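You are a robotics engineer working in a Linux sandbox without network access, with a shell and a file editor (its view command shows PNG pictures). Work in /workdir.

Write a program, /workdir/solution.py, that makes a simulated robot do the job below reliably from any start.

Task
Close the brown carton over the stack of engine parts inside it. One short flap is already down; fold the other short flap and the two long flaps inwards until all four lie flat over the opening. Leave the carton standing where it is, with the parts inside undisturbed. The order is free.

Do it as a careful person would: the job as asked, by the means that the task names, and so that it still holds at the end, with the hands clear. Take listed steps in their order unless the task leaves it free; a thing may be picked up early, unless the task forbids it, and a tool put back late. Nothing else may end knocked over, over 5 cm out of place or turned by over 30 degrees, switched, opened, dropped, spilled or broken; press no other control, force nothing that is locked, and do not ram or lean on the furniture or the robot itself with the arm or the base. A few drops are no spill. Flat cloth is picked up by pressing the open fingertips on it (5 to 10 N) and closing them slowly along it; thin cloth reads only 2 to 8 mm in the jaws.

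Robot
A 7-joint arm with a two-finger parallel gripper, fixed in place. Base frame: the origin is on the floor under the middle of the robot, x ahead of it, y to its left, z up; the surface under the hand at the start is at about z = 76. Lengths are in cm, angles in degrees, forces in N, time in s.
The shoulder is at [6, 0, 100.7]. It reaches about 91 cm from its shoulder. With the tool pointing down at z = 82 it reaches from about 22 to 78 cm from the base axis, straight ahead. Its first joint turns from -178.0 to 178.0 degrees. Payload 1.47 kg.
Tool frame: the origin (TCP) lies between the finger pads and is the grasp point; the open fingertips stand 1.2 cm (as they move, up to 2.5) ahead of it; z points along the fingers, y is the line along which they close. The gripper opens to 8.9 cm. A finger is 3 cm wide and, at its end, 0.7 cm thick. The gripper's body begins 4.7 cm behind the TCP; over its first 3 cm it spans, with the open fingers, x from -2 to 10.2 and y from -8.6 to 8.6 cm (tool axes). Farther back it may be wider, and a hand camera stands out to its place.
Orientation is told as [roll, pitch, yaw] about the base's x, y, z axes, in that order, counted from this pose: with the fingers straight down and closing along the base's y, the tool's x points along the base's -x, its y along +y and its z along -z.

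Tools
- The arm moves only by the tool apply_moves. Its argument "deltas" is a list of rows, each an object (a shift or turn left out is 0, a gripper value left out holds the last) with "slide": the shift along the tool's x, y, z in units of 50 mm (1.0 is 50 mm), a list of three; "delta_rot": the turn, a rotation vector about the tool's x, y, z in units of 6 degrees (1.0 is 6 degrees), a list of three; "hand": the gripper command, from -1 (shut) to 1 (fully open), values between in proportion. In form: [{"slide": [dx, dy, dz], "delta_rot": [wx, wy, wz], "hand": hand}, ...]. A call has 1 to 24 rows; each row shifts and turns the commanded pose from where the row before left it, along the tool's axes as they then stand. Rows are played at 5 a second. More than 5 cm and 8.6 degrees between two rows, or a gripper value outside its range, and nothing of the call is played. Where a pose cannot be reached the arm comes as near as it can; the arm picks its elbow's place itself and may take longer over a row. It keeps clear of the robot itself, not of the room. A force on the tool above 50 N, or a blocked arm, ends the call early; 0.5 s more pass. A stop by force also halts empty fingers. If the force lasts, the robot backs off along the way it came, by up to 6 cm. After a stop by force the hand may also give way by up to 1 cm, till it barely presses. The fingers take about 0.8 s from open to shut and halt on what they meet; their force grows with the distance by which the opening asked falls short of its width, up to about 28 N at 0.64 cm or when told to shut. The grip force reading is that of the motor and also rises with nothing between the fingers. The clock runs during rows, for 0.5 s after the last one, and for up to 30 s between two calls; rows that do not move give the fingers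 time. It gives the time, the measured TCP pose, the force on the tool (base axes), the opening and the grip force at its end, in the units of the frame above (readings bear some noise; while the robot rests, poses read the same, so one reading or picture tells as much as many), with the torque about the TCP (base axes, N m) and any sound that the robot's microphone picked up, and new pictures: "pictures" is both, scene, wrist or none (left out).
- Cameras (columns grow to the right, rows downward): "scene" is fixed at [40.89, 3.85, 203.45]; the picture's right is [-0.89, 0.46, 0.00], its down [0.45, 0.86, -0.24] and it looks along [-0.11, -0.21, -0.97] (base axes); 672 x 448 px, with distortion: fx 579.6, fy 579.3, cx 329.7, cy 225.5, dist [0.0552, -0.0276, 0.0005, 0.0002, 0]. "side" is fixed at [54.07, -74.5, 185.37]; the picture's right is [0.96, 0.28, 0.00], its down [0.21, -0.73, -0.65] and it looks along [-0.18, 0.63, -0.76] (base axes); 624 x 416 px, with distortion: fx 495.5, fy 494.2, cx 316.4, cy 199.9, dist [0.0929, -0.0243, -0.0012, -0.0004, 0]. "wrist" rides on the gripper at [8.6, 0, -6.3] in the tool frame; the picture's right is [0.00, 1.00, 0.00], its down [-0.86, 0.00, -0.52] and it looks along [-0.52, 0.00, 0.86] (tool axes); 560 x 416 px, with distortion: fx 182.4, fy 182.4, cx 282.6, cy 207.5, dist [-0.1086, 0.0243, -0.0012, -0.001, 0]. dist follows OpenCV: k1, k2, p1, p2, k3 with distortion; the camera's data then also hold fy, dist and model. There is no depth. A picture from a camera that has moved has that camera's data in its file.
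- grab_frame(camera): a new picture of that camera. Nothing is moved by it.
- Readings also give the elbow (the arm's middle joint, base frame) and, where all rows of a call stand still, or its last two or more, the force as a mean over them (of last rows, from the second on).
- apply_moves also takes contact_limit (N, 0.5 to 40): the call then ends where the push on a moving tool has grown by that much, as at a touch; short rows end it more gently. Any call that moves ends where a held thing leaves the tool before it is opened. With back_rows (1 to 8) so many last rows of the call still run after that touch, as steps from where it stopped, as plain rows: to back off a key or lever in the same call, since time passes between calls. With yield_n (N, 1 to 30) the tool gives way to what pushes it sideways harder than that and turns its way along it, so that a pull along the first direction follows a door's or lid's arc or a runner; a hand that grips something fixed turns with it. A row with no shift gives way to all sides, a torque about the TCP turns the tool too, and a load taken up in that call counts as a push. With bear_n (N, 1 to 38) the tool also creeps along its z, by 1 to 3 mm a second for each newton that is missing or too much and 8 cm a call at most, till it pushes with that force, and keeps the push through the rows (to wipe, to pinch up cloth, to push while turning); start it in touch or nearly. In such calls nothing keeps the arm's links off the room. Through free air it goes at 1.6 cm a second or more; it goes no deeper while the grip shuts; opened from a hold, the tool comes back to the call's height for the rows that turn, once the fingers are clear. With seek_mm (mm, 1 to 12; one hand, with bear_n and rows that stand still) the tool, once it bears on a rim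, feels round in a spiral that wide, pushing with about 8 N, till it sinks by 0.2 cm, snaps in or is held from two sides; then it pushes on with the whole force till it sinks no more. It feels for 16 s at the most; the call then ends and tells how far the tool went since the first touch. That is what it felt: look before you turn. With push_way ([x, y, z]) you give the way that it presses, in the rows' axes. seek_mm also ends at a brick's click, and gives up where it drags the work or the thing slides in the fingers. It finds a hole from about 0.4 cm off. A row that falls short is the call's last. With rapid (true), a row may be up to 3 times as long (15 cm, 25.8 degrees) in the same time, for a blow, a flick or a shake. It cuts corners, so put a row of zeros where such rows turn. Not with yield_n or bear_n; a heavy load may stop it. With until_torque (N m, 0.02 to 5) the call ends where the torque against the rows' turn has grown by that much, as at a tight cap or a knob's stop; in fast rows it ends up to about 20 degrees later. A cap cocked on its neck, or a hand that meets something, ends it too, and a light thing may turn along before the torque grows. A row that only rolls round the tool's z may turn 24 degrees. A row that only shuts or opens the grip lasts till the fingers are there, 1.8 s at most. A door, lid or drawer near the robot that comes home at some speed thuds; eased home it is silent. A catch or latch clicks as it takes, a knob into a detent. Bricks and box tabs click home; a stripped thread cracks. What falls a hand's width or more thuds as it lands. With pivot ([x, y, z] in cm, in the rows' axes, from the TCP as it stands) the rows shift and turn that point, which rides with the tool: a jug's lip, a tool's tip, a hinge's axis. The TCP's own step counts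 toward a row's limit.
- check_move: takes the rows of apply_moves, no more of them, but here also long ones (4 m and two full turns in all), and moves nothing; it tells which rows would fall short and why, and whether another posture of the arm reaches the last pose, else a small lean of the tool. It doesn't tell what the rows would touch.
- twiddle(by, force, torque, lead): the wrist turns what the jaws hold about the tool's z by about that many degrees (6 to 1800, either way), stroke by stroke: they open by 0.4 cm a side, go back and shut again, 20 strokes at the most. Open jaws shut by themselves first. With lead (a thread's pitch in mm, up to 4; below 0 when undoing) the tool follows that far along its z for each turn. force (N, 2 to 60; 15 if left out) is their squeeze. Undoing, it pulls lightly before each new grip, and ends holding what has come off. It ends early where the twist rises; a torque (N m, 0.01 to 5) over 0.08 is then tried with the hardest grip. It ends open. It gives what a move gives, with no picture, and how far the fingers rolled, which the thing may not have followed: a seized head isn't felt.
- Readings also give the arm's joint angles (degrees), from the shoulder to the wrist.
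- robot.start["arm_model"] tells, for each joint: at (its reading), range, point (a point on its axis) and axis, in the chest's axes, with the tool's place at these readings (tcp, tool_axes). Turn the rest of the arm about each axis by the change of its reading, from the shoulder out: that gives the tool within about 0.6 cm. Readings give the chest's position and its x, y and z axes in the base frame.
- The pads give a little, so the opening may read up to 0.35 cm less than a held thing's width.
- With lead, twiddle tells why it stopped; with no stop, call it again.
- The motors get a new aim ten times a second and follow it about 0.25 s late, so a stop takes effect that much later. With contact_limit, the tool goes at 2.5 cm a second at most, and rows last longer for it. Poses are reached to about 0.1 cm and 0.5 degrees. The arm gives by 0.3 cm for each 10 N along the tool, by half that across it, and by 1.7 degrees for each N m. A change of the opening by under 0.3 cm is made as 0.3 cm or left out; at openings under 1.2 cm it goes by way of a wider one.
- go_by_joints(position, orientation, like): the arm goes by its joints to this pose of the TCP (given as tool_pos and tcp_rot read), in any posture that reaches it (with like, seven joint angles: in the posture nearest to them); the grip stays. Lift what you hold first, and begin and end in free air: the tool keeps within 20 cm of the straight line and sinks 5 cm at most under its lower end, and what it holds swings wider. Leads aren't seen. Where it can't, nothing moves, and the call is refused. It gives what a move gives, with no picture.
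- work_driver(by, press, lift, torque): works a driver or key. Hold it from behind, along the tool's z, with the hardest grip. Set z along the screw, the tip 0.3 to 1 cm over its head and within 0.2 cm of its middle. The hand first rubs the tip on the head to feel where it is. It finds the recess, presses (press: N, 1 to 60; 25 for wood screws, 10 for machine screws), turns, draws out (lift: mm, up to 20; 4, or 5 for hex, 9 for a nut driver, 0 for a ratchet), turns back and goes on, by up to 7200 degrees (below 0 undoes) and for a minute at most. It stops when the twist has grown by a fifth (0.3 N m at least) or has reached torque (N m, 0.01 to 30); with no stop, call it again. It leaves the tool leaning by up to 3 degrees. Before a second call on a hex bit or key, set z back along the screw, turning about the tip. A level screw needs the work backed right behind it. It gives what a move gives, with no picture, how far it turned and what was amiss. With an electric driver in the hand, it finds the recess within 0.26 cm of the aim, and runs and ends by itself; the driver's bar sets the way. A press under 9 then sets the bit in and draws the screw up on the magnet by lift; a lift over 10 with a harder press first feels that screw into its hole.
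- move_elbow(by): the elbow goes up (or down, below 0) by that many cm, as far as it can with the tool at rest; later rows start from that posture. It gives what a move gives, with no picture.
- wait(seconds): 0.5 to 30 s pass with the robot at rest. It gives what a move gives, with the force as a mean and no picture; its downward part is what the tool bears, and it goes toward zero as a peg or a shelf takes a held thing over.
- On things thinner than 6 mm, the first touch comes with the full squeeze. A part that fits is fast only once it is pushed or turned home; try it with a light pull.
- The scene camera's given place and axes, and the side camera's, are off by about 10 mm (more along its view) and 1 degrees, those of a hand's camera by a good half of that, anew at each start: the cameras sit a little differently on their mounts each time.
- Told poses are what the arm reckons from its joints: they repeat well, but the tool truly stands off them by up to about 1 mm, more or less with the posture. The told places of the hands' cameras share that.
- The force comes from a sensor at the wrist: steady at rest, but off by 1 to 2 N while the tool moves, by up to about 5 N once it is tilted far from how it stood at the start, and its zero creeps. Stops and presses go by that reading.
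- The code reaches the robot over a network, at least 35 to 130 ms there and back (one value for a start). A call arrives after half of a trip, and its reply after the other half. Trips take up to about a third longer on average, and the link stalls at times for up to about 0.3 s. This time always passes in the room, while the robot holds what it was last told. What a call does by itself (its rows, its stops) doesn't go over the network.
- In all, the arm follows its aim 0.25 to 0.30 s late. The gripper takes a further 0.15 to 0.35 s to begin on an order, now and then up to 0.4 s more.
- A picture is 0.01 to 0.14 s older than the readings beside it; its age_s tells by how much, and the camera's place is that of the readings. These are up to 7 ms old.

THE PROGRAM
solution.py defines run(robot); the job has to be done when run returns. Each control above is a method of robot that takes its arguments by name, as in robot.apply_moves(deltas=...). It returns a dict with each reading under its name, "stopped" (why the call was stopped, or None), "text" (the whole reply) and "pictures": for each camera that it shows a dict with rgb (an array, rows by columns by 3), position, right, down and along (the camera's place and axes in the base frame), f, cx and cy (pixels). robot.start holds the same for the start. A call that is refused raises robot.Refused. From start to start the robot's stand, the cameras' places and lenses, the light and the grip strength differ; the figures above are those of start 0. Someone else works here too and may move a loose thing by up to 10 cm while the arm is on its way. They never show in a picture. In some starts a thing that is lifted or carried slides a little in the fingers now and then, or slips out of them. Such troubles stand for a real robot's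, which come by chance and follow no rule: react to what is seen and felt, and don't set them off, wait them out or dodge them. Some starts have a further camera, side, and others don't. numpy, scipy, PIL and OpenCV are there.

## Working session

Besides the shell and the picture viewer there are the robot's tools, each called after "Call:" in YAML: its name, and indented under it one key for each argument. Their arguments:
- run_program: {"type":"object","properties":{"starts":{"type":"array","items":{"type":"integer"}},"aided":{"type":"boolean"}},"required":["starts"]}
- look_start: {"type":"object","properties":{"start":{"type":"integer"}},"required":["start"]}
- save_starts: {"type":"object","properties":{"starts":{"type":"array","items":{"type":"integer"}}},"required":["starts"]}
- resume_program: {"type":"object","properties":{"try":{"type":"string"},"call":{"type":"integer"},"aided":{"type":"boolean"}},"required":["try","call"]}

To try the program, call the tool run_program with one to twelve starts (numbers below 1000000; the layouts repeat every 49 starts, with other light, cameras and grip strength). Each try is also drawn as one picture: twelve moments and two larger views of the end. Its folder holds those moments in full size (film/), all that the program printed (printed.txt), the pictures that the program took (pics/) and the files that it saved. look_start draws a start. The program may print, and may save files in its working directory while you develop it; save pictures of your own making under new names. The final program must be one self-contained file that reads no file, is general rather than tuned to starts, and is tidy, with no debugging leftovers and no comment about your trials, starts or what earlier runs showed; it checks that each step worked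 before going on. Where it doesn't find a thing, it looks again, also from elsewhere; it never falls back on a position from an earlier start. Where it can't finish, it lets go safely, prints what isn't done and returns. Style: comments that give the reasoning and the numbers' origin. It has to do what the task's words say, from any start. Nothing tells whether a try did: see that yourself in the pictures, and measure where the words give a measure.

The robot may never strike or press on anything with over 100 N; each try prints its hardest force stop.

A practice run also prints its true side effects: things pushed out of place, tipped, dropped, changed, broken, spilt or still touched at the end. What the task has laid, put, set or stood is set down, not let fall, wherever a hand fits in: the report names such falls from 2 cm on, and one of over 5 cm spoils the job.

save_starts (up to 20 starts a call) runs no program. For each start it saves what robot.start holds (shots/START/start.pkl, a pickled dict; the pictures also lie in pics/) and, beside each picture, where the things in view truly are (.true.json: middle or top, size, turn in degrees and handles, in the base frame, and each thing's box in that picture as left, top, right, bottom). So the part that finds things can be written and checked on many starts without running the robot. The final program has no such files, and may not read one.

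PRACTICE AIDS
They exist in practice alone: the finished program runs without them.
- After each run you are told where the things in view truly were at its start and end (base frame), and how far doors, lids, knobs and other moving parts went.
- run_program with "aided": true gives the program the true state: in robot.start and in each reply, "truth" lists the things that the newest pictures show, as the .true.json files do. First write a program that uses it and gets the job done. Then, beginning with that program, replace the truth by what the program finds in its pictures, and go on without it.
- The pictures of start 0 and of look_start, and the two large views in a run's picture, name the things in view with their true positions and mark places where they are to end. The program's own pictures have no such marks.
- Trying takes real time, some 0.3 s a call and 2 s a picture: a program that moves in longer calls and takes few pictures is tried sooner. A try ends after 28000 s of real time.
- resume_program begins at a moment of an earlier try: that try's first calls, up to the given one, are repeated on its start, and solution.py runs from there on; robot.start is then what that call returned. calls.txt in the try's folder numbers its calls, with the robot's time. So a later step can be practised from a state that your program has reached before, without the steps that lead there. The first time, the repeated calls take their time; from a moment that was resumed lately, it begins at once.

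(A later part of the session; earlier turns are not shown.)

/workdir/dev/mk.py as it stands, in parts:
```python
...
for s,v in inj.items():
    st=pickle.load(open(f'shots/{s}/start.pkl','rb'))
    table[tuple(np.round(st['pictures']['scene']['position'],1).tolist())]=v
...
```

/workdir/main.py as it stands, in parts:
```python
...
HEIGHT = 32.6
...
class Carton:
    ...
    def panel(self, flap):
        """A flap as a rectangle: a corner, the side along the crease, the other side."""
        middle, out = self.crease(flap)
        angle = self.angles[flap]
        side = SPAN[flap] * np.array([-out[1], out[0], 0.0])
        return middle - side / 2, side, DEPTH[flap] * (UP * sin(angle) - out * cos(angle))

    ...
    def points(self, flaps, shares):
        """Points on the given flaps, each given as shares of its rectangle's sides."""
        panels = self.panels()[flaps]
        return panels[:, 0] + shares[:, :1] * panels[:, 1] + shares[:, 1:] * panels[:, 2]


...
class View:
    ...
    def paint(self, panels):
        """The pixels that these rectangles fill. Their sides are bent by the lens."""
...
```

```bash
cd /workdir && sed -n 1,400p main.py
```

```text
"""Close the carton: fold the open short flap, then the two long flaps.

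The shut fingers serve as one blunt finger. It goes behind (or under) a flap,
follows the flap's arc about its crease and ends by feeling the flap's stop.
Before and after each flap the hand's camera measures where the carton stands
and at what angles its flaps are, so a missed flap or a shifted carton simply
leads to another go.

Lengths are in cm, angles in degrees, forces in N, all in the base frame.
"""
import cv2
import numpy as np
from scipy.optimize import least_squares
from scipy.spatial.transform import Rotation

UP = np.array([0.0, 0.0, 1.0])

# The robot, from its description.
SHOULDER = np.array([6.0, 0.0, 100.7])
TOOL_AT_ZERO = np.diag([-1.0, 1.0, -1.0])  # tool axes at roll = pitch = yaw = 0
CAMERA_IN_TOOL = np.array([8.6, 0.0, -6.3])
CAMERA_SLANT = 31.0                        # its view leans so far towards the fingers
TIP_AHEAD = 2.5                            # the shut fingertips, ahead of the TCP
TIP_HALF_X, TIP_HALF_Y = 1.5, 0.7          # two fingers side by side: 3 by 1.4 cm
# What the shut hand hides from its own camera, as two rectangles (corner and two
# sides, tool frame): the fingers and their linkage, with room for the mount's error.
HAND_SHAPE = np.array([[[1.5, -2.3, 3.3], [0, 4.6, 0], [0, 0, -6.0]],
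                       [[1.5, -7.0, -1.2], [0, 14.0, 0], [0, 0, -8.0]]])

# The carton's own measures. Its place, turn, height and flap angles are measured.
NEAR, FAR, RIGHT, LEFT = FLAPS = range(4)  # as the robot sees them; also the folding order
NAMES = ("near short flap", "far short flap", "right long flap", "left long flap")
LENGTH, WIDTH = 39.9, 24.4                 # between opposite creases
SPAN = (24.4, 24.4, 39.7, 39.7)            # each flap along its crease
DEPTH = (12.8, 12.8, 12.1, 12.1)           # and from its crease to its free edge
SUNK = (0.35, 0.35, 0.0, 0.0)              # short flaps lie one card's thickness lower
HEIGHT = 32.6
TOP_GUESS = 76.0 + HEIGHT                  # on the bench; this only starts the fit
# Flap angles (0 is shut, 180 is spread out level) to try first: either short flap
# standing, then the job's later stages.
STAGES = ((100, 0, 180, 180), (0, 100, 180, 180), (0, 0, 180, 180), (0, 0, 0, 180), (0, 0, 0, 0))

LOOKS_SHUT = 10.0   # a picture from above tells a flap's angle to about 4 degrees
GUARD_FORCE = 8.0   # a crease yields to under 1 N; a tilting wrist misreads by up to 5 N
TOUCH_FORCE = 3.0   # just over the 1 to 2 N by which the force is off in motion
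TRIES_PER_FLAP = 4


class Trouble(Exception):
    """A step did not go as planned."""


def sin(degrees):
    return np.sin(np.radians(degrees))


def cos(degrees):
    return np.cos(np.radians(degrees))


def heading(degrees):
    return np.array([cos(degrees), sin(degrees), 0.0])


def tool_axes(x_about, z):
    """The orientation with the fingers along z and the camera towards x_about."""
    z = z / np.linalg.norm(z)
    y = np.cross(z, x_about)
    y /= np.linalg.norm(y)
    return np.column_stack([np.cross(y, z), y, z])


# ---------------------------------------------------------------- the carton

class Carton:
    """The middle of the carton's top, its turn, and its four flap angles."""

    def __init__(self, state):
        self.state = np.array(state, float)
        self.centre, self.angles = self.state[:3], self.state[4:]
        self.yaw = self.state[3]
        self.ahead = heading(self.yaw)

    def crease(self, flap):
        """The middle of a flap's crease, and the level way out of the carton there."""
        left = np.array([-self.ahead[1], self.ahead[0], 0.0])
        out = (-self.ahead, self.ahead, -left, left)[flap]
        half = (LENGTH if flap in (NEAR, FAR) else WIDTH) / 2
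        return self.centre + half * out - SUNK[flap] * UP, out

    def panel(self, flap):
        """A flap as a rectangle: a corner, the side along the crease, the other side."""
        middle, out = self.crease(flap)
        angle = self.angles[flap]
        side = SPAN[flap] * np.array([-out[1], out[0], 0.0])
        return middle - side / 2, side, DEPTH[flap] * (UP * sin(angle) - out * cos(angle))

    def panels(self):
        return np.array([self.panel(flap) for flap in FLAPS])

    def body(self):
        """The opening and the four walls, as rectangles."""
        walls = self.panels()
        opening = [walls[NEAR, 0], walls[NEAR, 1], LENGTH * self.ahead]
        walls[:, 2] = -HEIGHT * UP
        return [opening, *walls]

    def points(self, flaps, shares):
        """Points on the given flaps, each given as shares of its rectangle's sides."""
        panels = self.panels()[flaps]
        return panels[:, 0] + shares[:, :1] * panels[:, 1] + shares[:, 1:] * panels[:, 2]


def border_marks():
    """Marks 1 cm apart round every flap: the flap, then as shares of its sides the
    mark, a point further along the edge and a point 1 cm beyond the edge."""
    marks = []
    for flap in FLAPS:
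        size = np.array([SPAN[flap], DEPTH[flap]])
        for start, way, out in np.array([[(0, 0), (1, 0), (0, -1)], [(0, 1), (1, 0), (0, 1)],
                                         [(0, 0), (0, 1), (-1, 0)], [(1, 0), (0, 1), (1, 0)]]):
            for distance in np.arange(1, size @ way - 0.9):
                at = start + distance * way / size
                marks.append((flap, at, at + 0.5 * way / size, at + out / size))
    return [np.array(column) for column in zip(*marks)]


MARK_FLAP, MARK_AT, MARK_FURTHER, MARK_BEYOND = border_marks()


# -------------------------------------------------------------------- seeing

NO_SLIP = np.zeros(6)  # a camera's error on its mount: a shift and a turn, in its own axes
CLIPPED = 235          # of 255, allowing for grain and smoothing


class View:
    """A picture, its camera, and how much each pixel looks like card (-1 to 1)."""

    def __init__(self, picture, tool_pose=None):
        self.position = np.array(picture["position"], float)
        self.axes = np.array([picture[key] for key in ("right", "down", "along")], float)
        self.focal = np.array([picture["f"], picture.get("fy", picture["f"])])
        self.middle = np.array([picture["cx"], picture["cy"]])
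        self.dist = np.array(picture.get("dist", np.zeros(5)), float)
        self.rgb = cv2.GaussianBlur(picture["rgb"].astype(np.float32), (0, 0), 1.0)

        # The room is mostly grey, so its median takes out the colour cast. Lit card is
        # then the most orange thing, and the flaps fill over 3 % of the picture.
        red, blue = (self.rgb[..., k] / (np.median(self.rgb[..., k]) + 1) for k in (0, 2))
        typical = max(np.percentile(red - blue, 97), 0.1)
        bright = red / np.percentile(red[red - blue >= np.percentile(red - blue, 97)], 50)
        self.lit = np.clip(4 * np.minimum((red - blue) / typical - 0.45, bright - 0.55), -1, 1)
        # Glare clips red first. A trace of yellow then still speaks for card; white tells nothing.
        yellow = np.clip((self.rgb[..., 0] - self.rgb[..., 2]) / 60, 0, 0.5)
        self.lit = np.maximum(self.lit, np.where(self.rgb[..., 0] > CLIPPED, yellow, -1)).astype(np.float32)
        # Card in the shade, such as a standing flap, keeps only its hue.
        hue = (red - blue) / (red + blue + 0.1)
        self.shaded = np.clip(4 * (hue / max(np.percentile(hue, 97), 0.05) - 0.6), -1, 1)

        self.hand = np.zeros((0, 3, 3))
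        if tool_pose is not None:
            self.hand = HAND_SHAPE @ tool_pose[1].T
            self.hand[:, 0] += tool_pose[0]

    def project(self, points, slip=NO_SLIP):
        p = (points - self.position) @ self.axes.T
        p = p + slip[:3] + np.cross(np.radians(slip[3:]), p)
        flat = p[..., :2] / np.maximum(p[..., 2:], 1e-3)
        # Far outside the picture the lens model folds back; hold such points just outside.
        limit = 1.3 * np.linalg.norm(self.middle / self.focal)
        flat *= limit / np.maximum(np.linalg.norm(flat, axis=-1, keepdims=True), limit)
        x, y = flat[..., 0], flat[..., 1]
        r2 = x * x + y * y
        k1, k2, p1, p2, k3 = self.dist
        gain = 1 + r2 * (k1 + r2 * (k2 + r2 * k3))
        bent = np.stack([x * gain + 2 * p1 * x * y + p2 * (r2 + 2 * x * x),
                         y * gain + 2 * p2 * x * y + p1 * (r2 + 2 * y * y)], axis=-1)
        return bent * self.focal + self.middle

    def covered(self, points, panels, before=np.inf):
        """Which points' lines of sight meet a rectangle within that share of their length."""
        rays = points - self.position
        hit = np.zeros(len(points), bool)
        for corner, a, b in panels:
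            normal = np.cross(a, b)
            share = (corner - self.position) @ normal / (rays @ normal + 1e-9)
            spot = self.position + share[:, None] * rays - corner
            inside = (np.abs(spot @ a / (a @ a) - 0.5) < 0.5) & (np.abs(spot @ b / (b @ b) - 0.5) < 0.5)
            hit |= inside & (share > 0) & (share < before)
        return hit

    def paint(self, panels):
        """The pixels that these rectangles fill. Their sides are bent by the lens."""
        steps = np.linspace(0, 1, 8, endpoint=False)[:, None]
        mask = np.zeros(self.lit.shape, np.uint8)
        for corner, a, b in panels:
            loop = corner + np.vstack([steps * a, a + steps * b, a + b - steps * a, b - steps * b])
            cv2.fillPoly(mask, [np.int32(np.round(self.project(loop)))], 1)
        return mask > 0

    def evidence(self, carton):
        """How much each pixel speaks for a flap there.

        The carton's walls are card in the shade too, so before them only lit card counts.
        """
        card = np.where(self.paint(carton.body()), self.lit, np.maximum(self.lit, self.shaded))
        return card * ~self.paint(self.hand)


def sample(image, pixels):
    pixels = pixels.astype(np.float32)
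    return cv2.remap(image, pixels[..., 0], pixels[..., 1], cv2.INTER_LINEAR)


def rough_places(view, around, radius):
    """For each stage of the job, the (score, carton) that best explains the card in view.

    The picture is redrawn as seen from straight above, at the height of the carton's
    top. There the level flaps must be card and a 4 cm band beside them must not.
    """
    cell, half = 0.5, 32.0  # the spread carton's corners lie 31.5 cm from its middle
    ticks = np.arange(-radius - half, radius + half + cell / 2, cell)
    x, y = np.meshgrid(ticks, ticks)
    from_above = sample(view.lit, view.project(around + np.stack([x, y, 0 * x], axis=-1)))
    size = int(2 * half / cell) + 1
    brush = cv2.getStructuringElement(cv2.MORPH_ELLIPSE, (17, 17))
    # Half a turn covers all cases, and keeps the carton's 'ahead' pointing away from the robot.
    bearing = np.degrees(np.arctan2(around[1] - SHOULDER[1], around[0] - SHOULDER[0]))
    places = []
    for angles in STAGES:
        options = []
        for yaw in bearing + np.arange(-88, 89, 4):
            model = Carton([0, 0, 0, yaw, *angles])
            level, unknown = np.zeros((2, size, size), np.uint8)
            for flap, (corner, a, b) in enumerate(model.panels()):
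                standing = 0 < angles[flap] < 180
                if standing:  # it may hide anything next to its crease
                    b = 5 * model.crease(flap)[1]
                shape = (corner + np.array([0 * a, a, a + b, b]))[:, :2]
                cv2.fillPoly(unknown if standing else level, [np.int32(np.round((shape + half) / cell))], 1)
            band = cv2.dilate(level, brush) & ~level & ~unknown
            pattern = (level / level.sum() - band / band.sum()).astype(np.float32) / 2
            _, score, _, (i, j) = cv2.minMaxLoc(cv2.matchTemplate(from_above, pattern, cv2.TM_CCORR))
            options.append((score, yaw, around + [i * cell - radius, j * cell - radius, 0]))
        score, yaw, centre = max(options, key=lambda option: option[0])
        places.append((score, Carton([*centre, yaw, *angles])))
    return places


def with_best_angles(views, carton):
    """The carton with each flap turned to where it covers the most card in the pictures."""
    carton = Carton(carton.state)
    cards = [view.evidence(carton) for view in views]
    for flap in (RIGHT, LEFT, NEAR, FAR):
        others = np.delete(carton.panels(), flap, axis=0)
        unclaimed = [card * ~view.paint(others) for view, card in zip(views, cards)]
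        # The present angle gets a start of some 10 cm2, so that a hidden flap stays put.
        angles = np.r_[carton.angles[flap], np.arange(0, 201, 4)]
        scores = np.r_[300.0, np.zeros(len(angles) - 1)]
        for k, angle in enumerate(angles):
            carton.angles[flap] = angle
            scores[k] += sum(card[view.paint([carton.panel(flap)])].sum() for view, card in zip(views, unclaimed))
        carton.angles[flap] = angles[np.argmax(scores)]
    return carton


class Outline:
    """The edges that a picture shows within so many pixels of a carton's expected outline."""

    def __init__(self, view, carton, slip, within):
        points, further, beyond = (carton.points(MARK_FLAP, shares)
                                   for shares in (MARK_AT, MARK_FURTHER, MARK_BEYOND))
        pixels = view.project(points, slip)
        way = view.project(further, slip) - pixels
        way /= np.linalg.norm(way, axis=1, keepdims=True) + 1e-9
        # Card against card shows no edge: only the outline of all flaps together counts.
        panels = carton.panels()
        keep = ~(view.covered(beyond, panels) | view.covered(points, panels, before=0.999)
                 | view.covered(points, view.hand))
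        # A flap seen edge-on would count one edge in the picture twice.
        across = way[:, ::-1] * [1, -1]
        keep &= np.abs(np.sum((view.project(beyond, slip) - pixels) * across, axis=1)) > 0.8
        margin = within + 4
        keep &= np.all((pixels > margin) & (pixels < np.array(view.lit.shape[::-1]) - margin), axis=1)
        if not keep.any():
            raise Trouble("the carton is out of the picture")
        pixels, way = pixels[keep], way[keep]
        self.view, self.flaps, self.shares = view, MARK_FLAP[keep], MARK_AT[keep]
        self.across = across[keep]
        # The card is 0.4 cm thick, and either of its faces may give the stronger edge.
        self.tolerance = np.maximum(2, 0.4 * view.focal[0] / np.linalg.norm(points[keep] - view.position, axis=1))

        # Take the strongest change of colour across each mark, nearer ones preferred.
        steps = np.arange(-within - 1, within + 1.1, 0.5)
        lines = pixels[:, None] + steps[:, None] * self.across[:, None]
        colours = sum(sample(view.rgb, lines + aside * way[:, None]) for aside in (-2, 0, 2)) / 3
        change = np.linalg.norm(colours[:, 4:] - colours[:, :-4], axis=2)
        steps = steps[2:-2]
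        best = np.argmax(change * np.exp(-0.5 * (steps / within) ** 2), axis=1)
        self.pixels = pixels + steps[best, None] * self.across
        self.found = change[np.arange(len(best)), best] > 12  # well above the smoothed grain
        self.dazzled = colours.min(axis=(1, 2)) > CLIPPED

    def misses(self, carton, slip):
        """How many pixels each mark of that carton lies off its edge."""
        expected = self.view.project(carton.points(self.flaps, self.shares), slip)
        return np.sum((expected - self.pixels) * self.across, axis=1)

    def on_edge(self, carton, slip):
        """For each mark that glare does not hide, whether it lies on an edge."""
        return (self.found & (np.abs(self.misses(carton, slip)) < self.tolerance))[~self.dazzled]


def fit(views, carton, top_spread):
    """Fit the carton's outline to the edges in pictures from the hand's camera.

    The camera's error on its mount (some 0.5 cm and 0.5 degrees) is fitted too: it
    turns with the hand, so pictures from two sides tell it from the carton's place.
    Gives the carton and, for each picture, which marks lie on an edge.
    """
    start = np.r_[carton.state, NO_SLIP]
    spread = np.r_[5, 5, top_spread, 10, [10] * 4, [0.5] * 6]
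    values = start
    for within in (12, 8, 5, 3):
        outlines = [Outline(view, Carton(values[:8]), values[8:], within) for view in views]
        soft = within / 4  # marks much further off than this are taken for clutter

        def cost(trial):
            model = Carton(trial[:8])
            off = np.concatenate([o.misses(model, trial[8:])[o.found] for o in outlines])
            # Neighbouring marks err together, so each is trusted to 3 pixels only.
            eased = np.sign(off) * soft * np.sqrt(np.log1p((off / soft) ** 2)) / 3
            return np.r_[eased, (trial - start) / spread]

        values = least_squares(cost, values, max_nfev=12).x
    carton = Carton(values[:8])
    return carton, [o.on_edge(carton, values[8:]) for o in outlines]


def measure(views, guesses, top_spread, known):
    """The carton that explains the pictures best, fitted from these guesses, or None.

    `known` holds the angles of flaps that were seen before and not worked on since.
    """
    def rating(carton, on_edge):
        # Each picture has to show 50 cm of outline and bear out most of it.
        if any(len(marks) < 50 or marks.mean() < 0.7 for marks in on_edge):
            return -np.inf
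        # With 100 pixels of card worth one mark, a flap's face and its edges weigh alike.
        faces = sum(view.evidence(carton)[view.paint(carton.panels())].sum() for view in views) / 100
        edges = sum(2 * marks.sum() - len(marks) for marks in on_edge)
        # With one long flap shut, the outline is the same as that of a carton 12 cm aside
        # with the other one shut. What is known decides, with the weight of a flap's edges.
        return faces + edges - 60 * sum(abs(carton.angles[flap] - known[flap]) > 90 for flap in known)

    rated = [(-np.inf, None)]
    for guess in guesses:
        try:
            carton, on_edge = fit(views, guess, top_spread)
            rated.append((rating(carton, on_edge), carton))
            # Edges are only found close to the guess, and a flap may stand at any angle.
            turned = with_best_angles(views, carton)
            if np.abs(turned.angles - carton.angles).max() > 2:
                turned.centre[2] = guess.centre[2]
                carton, on_edge = fit(views, turned, top_spread)
                # Free angles always fit a little better; it takes a quarter of a flap's edges.
                rated.append((rating(carton, on_edge) - 15, carton))
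        except Trouble:
            continue
    return max(rated, key=lambda pair: pair[0])[1]


# -------------------------------------------------------------------- moving

class Arm:
    """Moves the shut hand through poses, each a (TCP, tool axes) pair."""

    def __init__(self, robot):
        self.robot = robot
        self.reading = robot.start

    def pose(self):
        turn = Rotation.from_euler("xyz", self.reading["tcp_rot"], degrees=True)
        return np.array(self.reading["tool_pos"], float), turn.as_matrix() @ TOOL_AT_ZERO

    def rows(self, poses, step, turn):
        """Rows of at most that step and turn along straight lines through the poses."""
        position, axes = self.pose()
        rows = []
        for goal, goal_axes in poses:
            shift = goal - position
            spin = Rotation.from_matrix(axes.T @ goal_axes).as_rotvec(degrees=True)
            count = int(np.ceil(max(np.linalg.norm(shift) / step, np.linalg.norm(spin) / turn, 1)))
            for _ in range(count):  # a row's units are 5 cm and 6 degrees
                rows.append({"slide": (axes.T @ shift / count / 5).tolist(),
                             "delta_rot": (spin / count / 6).tolist(), "hand": -1})
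                axes = axes @ Rotation.from_rotvec(spin / count, degrees=True).as_matrix()
            position = goal
        return rows
```

```bash
cd /workdir && sed -n '400,$p' main.py; awk 'length>110{print FILENAME": "FNR": "length}' main.py; python3 -m pyflakes main.py 2>&1 | head
```

```text
        return rows

    def reaches(self, poses):
        reply = self.robot.check_move(deltas=self.rows(poses, step=100, turn=90))
        return "every row is in reach" in reply["text"]

    def play(self, poses, step=4.0, **options):
        """Go through the poses; gives why the arm stopped early, or None."""
        rows = self.rows(poses, step, turn=8.0)  # a row may have 5 cm and 8.6 degrees
        for first in range(0, len(rows), 24):
            self.reading = self.robot.apply_moves(deltas=rows[first:first + 24], **options)
            if self.reading["stopped"]:
                return self.reading["stopped"]
        return None

    def move(self, poses, **options):
        """Go through the poses and make sure of having arrived."""
        if self.play(poses, **options):
            raise Trouble("something was in the hand's way")
        position, axes = self.pose()
        askew = np.degrees(Rotation.from_matrix(axes.T @ poses[-1][1]).magnitude())
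        if np.linalg.norm(position - poses[-1][0]) > 1.5 or askew > 5:
            raise Trouble("the hand fell short of its aim")

    def feel_down(self, most):
        """Creep down by at most that far; True if the fingertips met something."""
        position, axes = self.pose()
        # 0.6 cm/s: in the 0.3 s that a stop takes, the push grows by only 6 N more.
        return bool(self.play([(position - most * UP, axes)], step=0.12, contact_limit=TOUCH_FORCE))

    def look(self, camera):
        picture = self.robot.grab_frame(camera=camera)["pictures"][camera]
        return View(picture, self.pose() if camera == "wrist" else None)


class Stroke:
    """The poses that fold one flap.

    The fingertips push at `along` cm ahead of the flap's middle, and the tool leans
    ahead by `lean`, which brings the wrist nearer to the robot.
    """

    INSET = 3.1       # of the fingertips from the free edge: several times the fit's error
    CLEARANCE = 2.0   # between the fingers and the flap on the way in
    HAND_OVER = 18.0  # the flap's angle at which feeling takes over: 2.8 cm above its stop

    def __init__(self, carton, flap, along, lean):
        middle, self.out = carton.crease(flap)
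        self.pivot = middle + along * carton.ahead
        self.radius = DEPTH[flap] - self.INSET
        self.ahead, self.lean = carton.ahead, lean
        # The hand's flat side faces the flap, so that it can serve as a ramp. Only at the
        # near flap does the camera lead instead, or the last joint would meet its limit.
        self.side = -1 if flap == NEAR else 1

        angle = max(carton.angles[flap], self.HAND_OVER)
        radial, normal = self.directions(angle)
        axes = self.axes(angle)
        back = self.side * axes[:, 0]
        # An overhanging flap's edge reaches the fingers' side before their tips reach the flap.
        gap = 1.0 + self.CLEARANCE
        if angle > 90:
            gap = max(gap, (self.CLEARANCE + self.INSET * radial @ back) / (normal @ back))
        entry = self.touching(angle)[0] + gap * normal
        # The way in is along the fingers, from 4 cm outside a level flap's edge.
        beside = entry - 9 * axes[:, 2] + 1.5 * back
        edge_height = (self.pivot + DEPTH[flap] * radial)[2]
        self.poised = (np.r_[beside[:2], max(beside[2], edge_height + 6)], axes)
        self.way_in = [(beside, axes), (entry, axes)]
        count = 1 + int(np.ceil((angle - self.HAND_OVER) / 12))
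        self.arc = [self.touching(a) for a in np.linspace(angle, self.HAND_OVER, count)]
        # From here the camera sees the flap, and the fingertips clear it by 4 cm at any angle.
        self.lookout = (self.pivot + 8 * self.out + 19.5 * UP - 8 * sin(lean) * self.ahead, self.axes(90))

    def directions(self, angle):
        """For the flap at that angle: the way from crease to edge, and its outer face's normal."""
        return UP * sin(angle) - self.out * cos(angle), UP * cos(angle) + self.out * sin(angle)

    def axes(self, angle):
        # Upright once the flap stands; before that at 45 degrees to a level or drooping flap,
        # so that the fingers get under it while the gripper's body stays outside its edge.
        slant = max(0, (angle - 90) / 2, angle - 135)
        # Low over the carton, 20 degrees of lean keep the fingers' linkage 4 cm off the card.
        lean = np.interp(angle, [self.HAND_OVER, 90], [min(self.lean, 20), self.lean])
        fingers = -self.out * sin(slant) - UP * cos(slant)
        return tool_axes(self.side * (self.out * cos(slant) - UP * sin(slant)),
                         fingers * cos(lean) + self.ahead * sin(lean))

    def touching(self, angle):
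        """The pose in which the fingertips just touch the flap at that angle."""
        radial, normal = self.directions(angle)
        axes = self.axes(angle)
        tips = self.pivot + self.radius * radial + self.side * TIP_HALF_X * axes[:, 0]
        tips += normal * (tip_corner(axes, normal) - (tips - self.pivot) @ normal)
        return tips - TIP_AHEAD * axes[:, 2], axes


def tip_corner(axes, normal):
    """How far the fingertips' nearest corner stands out from their middle towards a face."""
    return TIP_HALF_X * abs(axes[:, 0] @ normal) + TIP_HALF_Y * abs(axes[:, 1] @ normal)


# ------------------------------------------------------------------- the job

class Job:
    def __init__(self, robot):
        self.robot = robot
        self.arm = Arm(robot)
        self.top, self.top_spread = TOP_GUESS, 2.0  # until a flap's stop has been felt
        self.carton = None
        self.overview = None  # the picture from above in which the carton was last seen
        self.known = {}       # the angles seen then, but for a flap worked on since
        self.felt = set()     # flaps that the fingertips have found lying on their stop

    def get_ready(self):
        """Rise, shut the fingers and bring the last joint to the middle of its range.

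        The camera then points away from the robot, and each long flap is a quarter
        turn from there.
        """
        position, axes = self.arm.pose()
        position[2] = max(position[2], self.top + 26)
        unwind = self.arm.reading["joint angles"][6]
        turns = [Rotation.from_euler("z", share * unwind, degrees=True).as_matrix() for share in (0, 0.5, 1)]
        self.arm.move([(position, turn @ axes) for turn in turns])

    def withdraw(self):
        """Back out along the fingers, as they came in, and rise above standing flaps."""
        position, axes = self.arm.pose()
        if position[2] > self.top + 17:
            return
        position = position - 8 * axes[:, 2]
        self.arm.play([(position, axes)], step=1.5)
        # Rising on a way that closes in on the shoulder stays within reach.
        inward = (SHOULDER - position) * [1, 1, 0]
        inward *= max(0.0, 1 - 45 / np.linalg.norm(inward)) / 2
        self.arm.play([(np.r_[(position + inward)[:2], max(position[2], self.top + 19)], axes)], step=2.0)

    def places_to_look(self):
        """Where the carton was last seen, where the fixed cameras see card, then all round."""
        if self.carton is not None:
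            yield self.carton.centre[:2]
        for camera in ("scene", "side"):
            if camera in self.robot.start["pictures"]:
                workspace = np.array([50.0, 0.0, self.top])
                places = rough_places(self.arm.look(camera), workspace, radius=50)
                yield max(places, key=lambda place: place[0])[1].centre[:2]
        for bearing in (0, -25, -50, 25, 50):
            yield (SHOULDER + 52 * heading(bearing))[:2]

    def survey(self):
        """Look straight down on the carton and measure it afresh."""
        for place in self.places_to_look():
            around = np.r_[place, self.top]
            away = place - SHOULDER[:2]
            ahead = np.r_[away / np.linalg.norm(away), 0]
            axes = tool_axes(ahead, ahead * sin(CAMERA_SLANT) - UP * cos(CAMERA_SLANT))
            # 36 cm up the whole carton is in view; 10 cm short of its middle its near end
            # shows past the fingers. At that height the camera gets 20 to 50 cm out.
            distance = np.clip(np.linalg.norm(away) - 10, 20, 50)
            camera = np.r_[SHOULDER[:2], self.top + 36] + distance * ahead
            pose = (camera - axes @ CAMERA_IN_TOOL, axes)
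            if not self.arm.reaches([pose]):
                continue
            self.arm.move([pose])
            self.overview = self.arm.look("wrist")
            # The fit finds the height from 2 to 3 cm off; until it is felt, three are tried.
            rises = (0,) if self.felt else (-4, 0, 4)
            guesses = [carton for rise in rises
                       for _, carton in rough_places(self.overview, around + rise * UP, radius=20)]
            self.carton = measure([self.overview], guesses, self.top_spread, self.known)
            if self.carton is not None:
                self.known = dict(zip(FLAPS, self.carton.angles))
                return
        raise Trouble("the carton was not found")

    def choose_stroke(self, carton, flap, poses_of):
        """The stroke nearest to the flap's middle for which the arm reaches these of its poses."""
        # 5 cm off its middle a long flap still spans the gap between the short ones,
        # so nothing else can be what stops the fingertips there.
        options = ((0, 0), (0, 20)) if flap in (NEAR, FAR) else ((-5, 35), (-10, 35), (-15, 40))
        for along, lean in options:
            stroke = Stroke(carton, flap, along, lean)
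            if self.arm.reaches(poses_of(stroke)):
                return stroke
        raise Trouble("it is out of reach")

    def fold(self, flap):
        self.arm.move([self.choose_stroke(self.carton, flap, lambda s: [s.lookout]).lookout])
        # A second picture, just before the hand goes down, sharpens the measurement;
        # if it disagrees with the first, the carton has been moved meanwhile.
        carton = measure([self.overview, self.arm.look("wrist")], [self.carton], self.top_spread, self.known)
        if carton is None or np.linalg.norm(carton.centre - self.carton.centre) > 3:
            raise Trouble("the carton is no longer as it was seen from above")

        stroke = self.choose_stroke(carton, flap, lambda s: [s.poised, *s.way_in, *s.arc[::2]])
        del self.known[flap]
        self.felt.discard(flap)
        self.arm.move([stroke.poised])
        self.arm.move(stroke.way_in, contact_limit=GUARD_FORCE)
        self.arm.move(stroke.arc, contact_limit=GUARD_FORCE)
        self.press_home(flap, carton.centre[2])

    def press_home(self, flap, top):
        """Ease the flap onto its stop, and check that the stop is at the rim's height."""
        # The stop is due in 2.8 cm; the parts lie some 20 cm further down.
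        if not self.arm.feel_down(5.5):
            raise Trouble("the fingertips met no flap over the opening")
        # A real stop, unlike a flicker of the force reading, lets a second push get no deeper.
        for _ in range(4):
            before = self.arm.pose()[0][2]
            if self.arm.feel_down(2.5) and before - self.arm.pose()[0][2] < 0.2:
                break
        else:
            raise Trouble("it has no firm stop")
        position, axes = self.arm.pose()
        felt_top = (position + TIP_AHEAD * axes[:, 2])[2] - tip_corner(axes, UP) + SUNK[flap]
        # Pictures alone give the height to about 1 cm, an earlier touch to 0.2 cm.
        if abs(felt_top - top) > (0.7 if self.felt else 2.0):
            raise Trouble(f"it stopped {felt_top - top:+.1f} cm off the rim's height")
        self.top, self.top_spread = felt_top, 0.2
        self.felt.add(flap)
        self.arm.move([(position + 2 * UP, axes)], step=1.0)

    def unfinished(self):
        """Flaps not seen shut, or not yet felt shut. The far one is given as down already."""
        if self.carton is None:
            return list(FLAPS)
        return [flap for flap in FLAPS
                if self.carton.angles[flap] > LOOKS_SHUT or (flap != FAR and flap not in self.felt)]

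    def close_carton(self):
        self.get_ready()
        self.survey()
        tries = [0] * len(FLAPS)
        while self.unfinished():
            flap = self.unfinished()[0]
            if tries[flap] == TRIES_PER_FLAP:
                raise Trouble(f"the {NAMES[flap]} would not lie flat")
            tries[flap] += 1
            try:
                self.fold(flap)
            except Trouble as trouble:
                print(f"The {NAMES[flap]} is not shut yet: {trouble}.")
            self.withdraw()
            self.survey()


def run(robot):
    job = Job(robot)
    try:
        job.close_carton()
        print("All four flaps lie flat and the hand is clear.")
    except (Trouble, robot.Refused) as trouble:
        left = ", ".join(NAMES[flap] for flap in job.unfinished())
        print(f"Not finished: {trouble}. Not confirmed shut: {left or 'none'}.")
        try:
            job.withdraw()
        except robot.Refused as refusal:
            print(f"The hand could not be drawn clear: {refusal}.")
main.py: 263: 114
main.py: 292: 114
python3.13: No module named pyflakes
```

```bash
cd /workdir && python3 - <<'EOF'
import pickle,json,numpy as np
P={s:pickle.load(open(f'shots/{s}/start.pkl','rb')) for s in range(60)}
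print([(s,P[s]['tool_pos'],P[s+49]['tool_pos']) for s in (0,1,2)])
J=np.array([P[s]['joint angles'] for s in P]); print(J.min(0),J.max(0)); print(np.array([P[s]['tcp_rot'] for s in P]).min(0),np.array([P[s]['tcp_rot'] for s in P]).max(0))
print(sorted((round(float(np.hypot(P[s]['tool_pos'][0]-6,P[s]['tool_pos'][1]))),s) for s in P)[:5])
T=json.load(open('shots/0/pics/000_scene.true.json')); T=T if isinstance(T,list) else T.get('things',T)
for t in T: print(t['name'],{k:v for k,v in t.items() if k in('middle','top','size')})
s=open('main.py').read()
def rep(a,b):
    global s
    assert s.count(a)==1,(s.count(a),a)
    s=s.replace(a,b)
rep("# The carton's own measures. Its place, turn, height and flap angles are measured.",
    "# The carton: 40 x 24.5 x 32.5 outside, of card 0.35 thick. Where it stands, how it is\n# turned, the height of its top and the angles of its flaps are measured as the job goes.")
rep("HEIGHT = 32.6\nTOP_GUESS = 76.0 + HEIGHT                  # on the bench; this only starts the fit",
    "HEIGHT = 32.6                              # up to the upper face of the shut long flaps\nTOP_GUESS = 76.0 + HEIGHT                  # on the robot's work surface; only starts the fit")
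rep('''        typical = max(np.percentile(red - blue, 97), 0.1)
        bright = red / np.percentile(red[red - blue >= np.percentile(red - blue, 97)], 50)
        self.lit = np.clip(4 * np.minimum((red - blue) / typical - 0.45, bright - 0.55), -1, 1)
''','''        orange = red - blue
        typical = np.percentile(orange, 97)
        bright = red / (np.median(red[orange >= typical]) + 0.01)
        # A pixel counts as lit card from about half the flaps' colour and brightness on.
        self.lit = np.clip(4 * np.minimum(orange / max(typical, 0.1) - 0.45, bright - 0.55), -1, 1)
''')
rep("hue = (red - blue) / (red + blue + 0.1)","hue = orange / (red + blue + 0.1)")
rep('''            scores[k] += sum(card[view.paint([carton.panel(flap)])].sum() for view, card in zip(views, unclaimed))
''','''            for view, card in zip(views, unclaimed):
                scores[k] += card[view.paint([carton.panel(flap)])].sum()
''')
rep('''        self.tolerance = np.maximum(2, 0.4 * view.focal[0] / np.linalg.norm(points[keep] - view.position, axis=1))
''','''        distance = np.linalg.norm(points[keep] - view.position, axis=1)
        self.tolerance = np.maximum(2, 0.4 * view.focal[0] / distance)
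''')
rep("# The card is 0.4 cm thick, and either","# The card is nearly 0.4 cm thick, and either")
rep("something was in the hand's way","the hand was stopped on its way")
rep("# A flap seen edge-on would count one edge in the picture twice.","# A flap seen edge-on, under 0.8 pixels to the cm, would count one edge twice.")
rep("# Free angles always fit a little better; it takes a quarter of a flap's edges.","# Free angles always fit a little better, so they must win by a quarter of a flap's edges.")
rep("# The fit finds the height from 2 to 3 cm off; until it is felt, three are tried.","# The fit needs the top's height to within 3 cm; until it is felt, three are tried.")
rep("    spread = np.r_[5, 5, top_spread, 10, [10] * 4, [0.5] * 6]\n","    # How far each value may be off at the outset: place, height, turn, flaps, mount.\n    spread = np.r_[5, 5, top_spread, 10, [10] * 4, [0.5] * 6]\n")
rep("    for within in (12, 8, 5, 3):\n","    for within in (12, 8, 5, 3):  # pixels; 12 are some 2.5 cm in a picture from above\n")
rep('''"""Flaps not seen shut, or not yet felt shut. The far one is given as down already."""''','''"""Flaps not both seen and felt shut. For the far one, out of the way, seeing is enough."""''')
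open('main.py','w').write(s)
EOF
awk 'length>110{print FILENAME": "FNR": "length}' main.py; OMP_NUM_THREADS=1 python3 dev/t2.py 'runs/012*' 'runs/010_start37' | cut -c1-170
```

```text
[(0, [31.99, -1.95, 134.23], [27.55, -16.33, 130.42]), (1, [30.01, 11.13, 130.42], [23.74, -21.47, 130.33]), (2, [21.28, -23.94, 130.38], [32.01, -1.3, 130.41])]
[-109.1  -42.5  -33.8   57.9  -30.2  122.1 -158.6] [ 83.7 -11.7  37.7  78.4  35.7 144.5 157.7]
[-0.2 -0.2 -0.2] [0.1 0.2 0.2]
[(26, 0), (26, 1), (26, 3), (26, 6), (26, 7)]
left carton flap {}
back carton flap {}
front carton flap {}
runs/010_start37 M1 was [ 59.1 -11.5 108.5 -12.7 124.3  -1.1 180.8 178.3] now [ 59.  -11.5 108.5 -12.6 102.9  -0.8 180.7 178.5] {}
```

```bash
cd /workdir && python3 - <<'EOF'
import pickle,glob,json
seen={}
for f in glob.glob('shots/*/pics/*.true.json'):
    T=json.load(open(f)); T=T if isinstance(T,list) else T.get('things',T)
    for t in T: seen.setdefault(t['name'],t)
for l in pickle.load(open('runs/012_start4/log2.pkl','rb')):
    for t in (l.get('truth') or l.get('reading',{}).get('truth') or []): seen.setdefault(t['name'],t)
for n,t in seen.items(): print(str(t)[:260])
# stack top by triangulating its middle between the overview and the near lookout is not needed if it is listed
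EOF
```

```text
{'name': 'left carton flap', 'centre': [42.4, -12.0, 114.1], 'handles': [[40.6, -11.6, 119.0]], 'moves': 'turns', 'axis': [-0.23, -0.97, 0.0], 'pivot': [44.5, -12.5, 108.1], 'now': 110.0, 'shut_open': [0.0, 200.0], 'box': [96, 210, 271, 266]}
{'name': 'back carton flap', 'centre': [68.1, 0.8, 108.4], 'handles': [[69.2, 5.4, 108.4]], 'moves': 'turns', 'axis': [-0.97, 0.23, 0.0], 'pivot': [66.8, -5.1, 108.5], 'now': 180.3, 'shut_open': [0.0, 200.0], 'box': [247, 235, 327, 330]}
{'name': 'front carton flap', 'centre': [59.9, -34.8, 108.4], 'handles': [[58.8, -39.5, 108.4]], 'moves': 'turns', 'axis': [0.97, -0.23, 0.0], 'pivot': [61.2, -28.9, 108.5], 'now': 180.3, 'shut_open': [0.0, 200.0], 'box': [92, 199, 164, 308]}
{'name': 'right carton flap', 'centre': [67.2, -20.1, 108.1], 'handles': [[62.2, -18.9, 108.1]], 'moves': 'turns', 'axis': [0.23, 0.97, 0.0], 'pivot': [73.5, -21.5, 108.1], 'now': -0.0, 'shut_open': [0.0, 200.0], 'box': [209, 275, 302, 314]}
{'name': 'oil carton', 'centre': [59.0, -12.0, 92.2], 'size': [40.0, 24.5, 32.5], 'yaw': -13.0, 'tilt': 0, 'foot_top_z': [76.0, 108.5]}
{'name': 'rear sprocket', 'centre': [64.0, -12.9, 87.7], 'size': [19.2, 19.2, 0.5], 'yaw': -5.0, 'tilt': 0, 'foot_top_z': [87.4, 87.9]}
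{'name': 'crankcase half', 'centre': [64.3, -12.5, 81.9], 'size': [22.8, 18.8, 11.0], 'yaw': -13.0, 'tilt': 0, 'foot_top_z': [76.4, 87.4]}
{'name': 'low wooden stool', 'centre': [53.1, -68.0, 79.7], 'size': [27.0, 19.0, 7.4], 'yaw': -107.0, 'tilt': 0, 'foot_top_z': [76.0, 83.4]}
{'name': 'main bearing ring', 'centre': [93.2, 27.6, 88.6], 'handles': [[93.2, 27.6, 88.6]], 'moves': 'turns', 'axis': [0.0, 0.0, 1.0], 'pivot': [93.2, 27.6, 88.6], 'now': 0.0, 'shut_open': [0.0, 360.0]}
{'name': 'connecting rod', 'centre': [94.1, 23.9, 85.1], 'moves': 'turns', 'axis': [0.0, 0.0, 1.0], 'pivot': [93.2, 30.2, 85.0], 'now': 0.0, 'shut_open': [0.0, 360.0]}
{'name': 'crankshaft', 'centre': [93.2, 27.6, 88.3], 'size': [10.7, 10.7, 21.4], 'yaw': -90.0, 'tilt': 0, 'foot_top_z': [77.6, 99.0]}
{'name': 'flywheel rotor', 'centre': [93.2, 27.6, 78.6], 'size': [10.9, 10.9, 4.5], 'yaw': -90.0, 'tilt': 0, 'foot_top_z': [76.3, 80.8]}
```

```bash
cd /workdir && cp main.py solution.py && python3 -c "import solution" && grep -nE "pickle|open\(|truth|_LOG|start [0-9]" solution.py; md5sum solution.py
```

```text
5662bd6ef43a4b71ac36049b1247598f  solution.py
```

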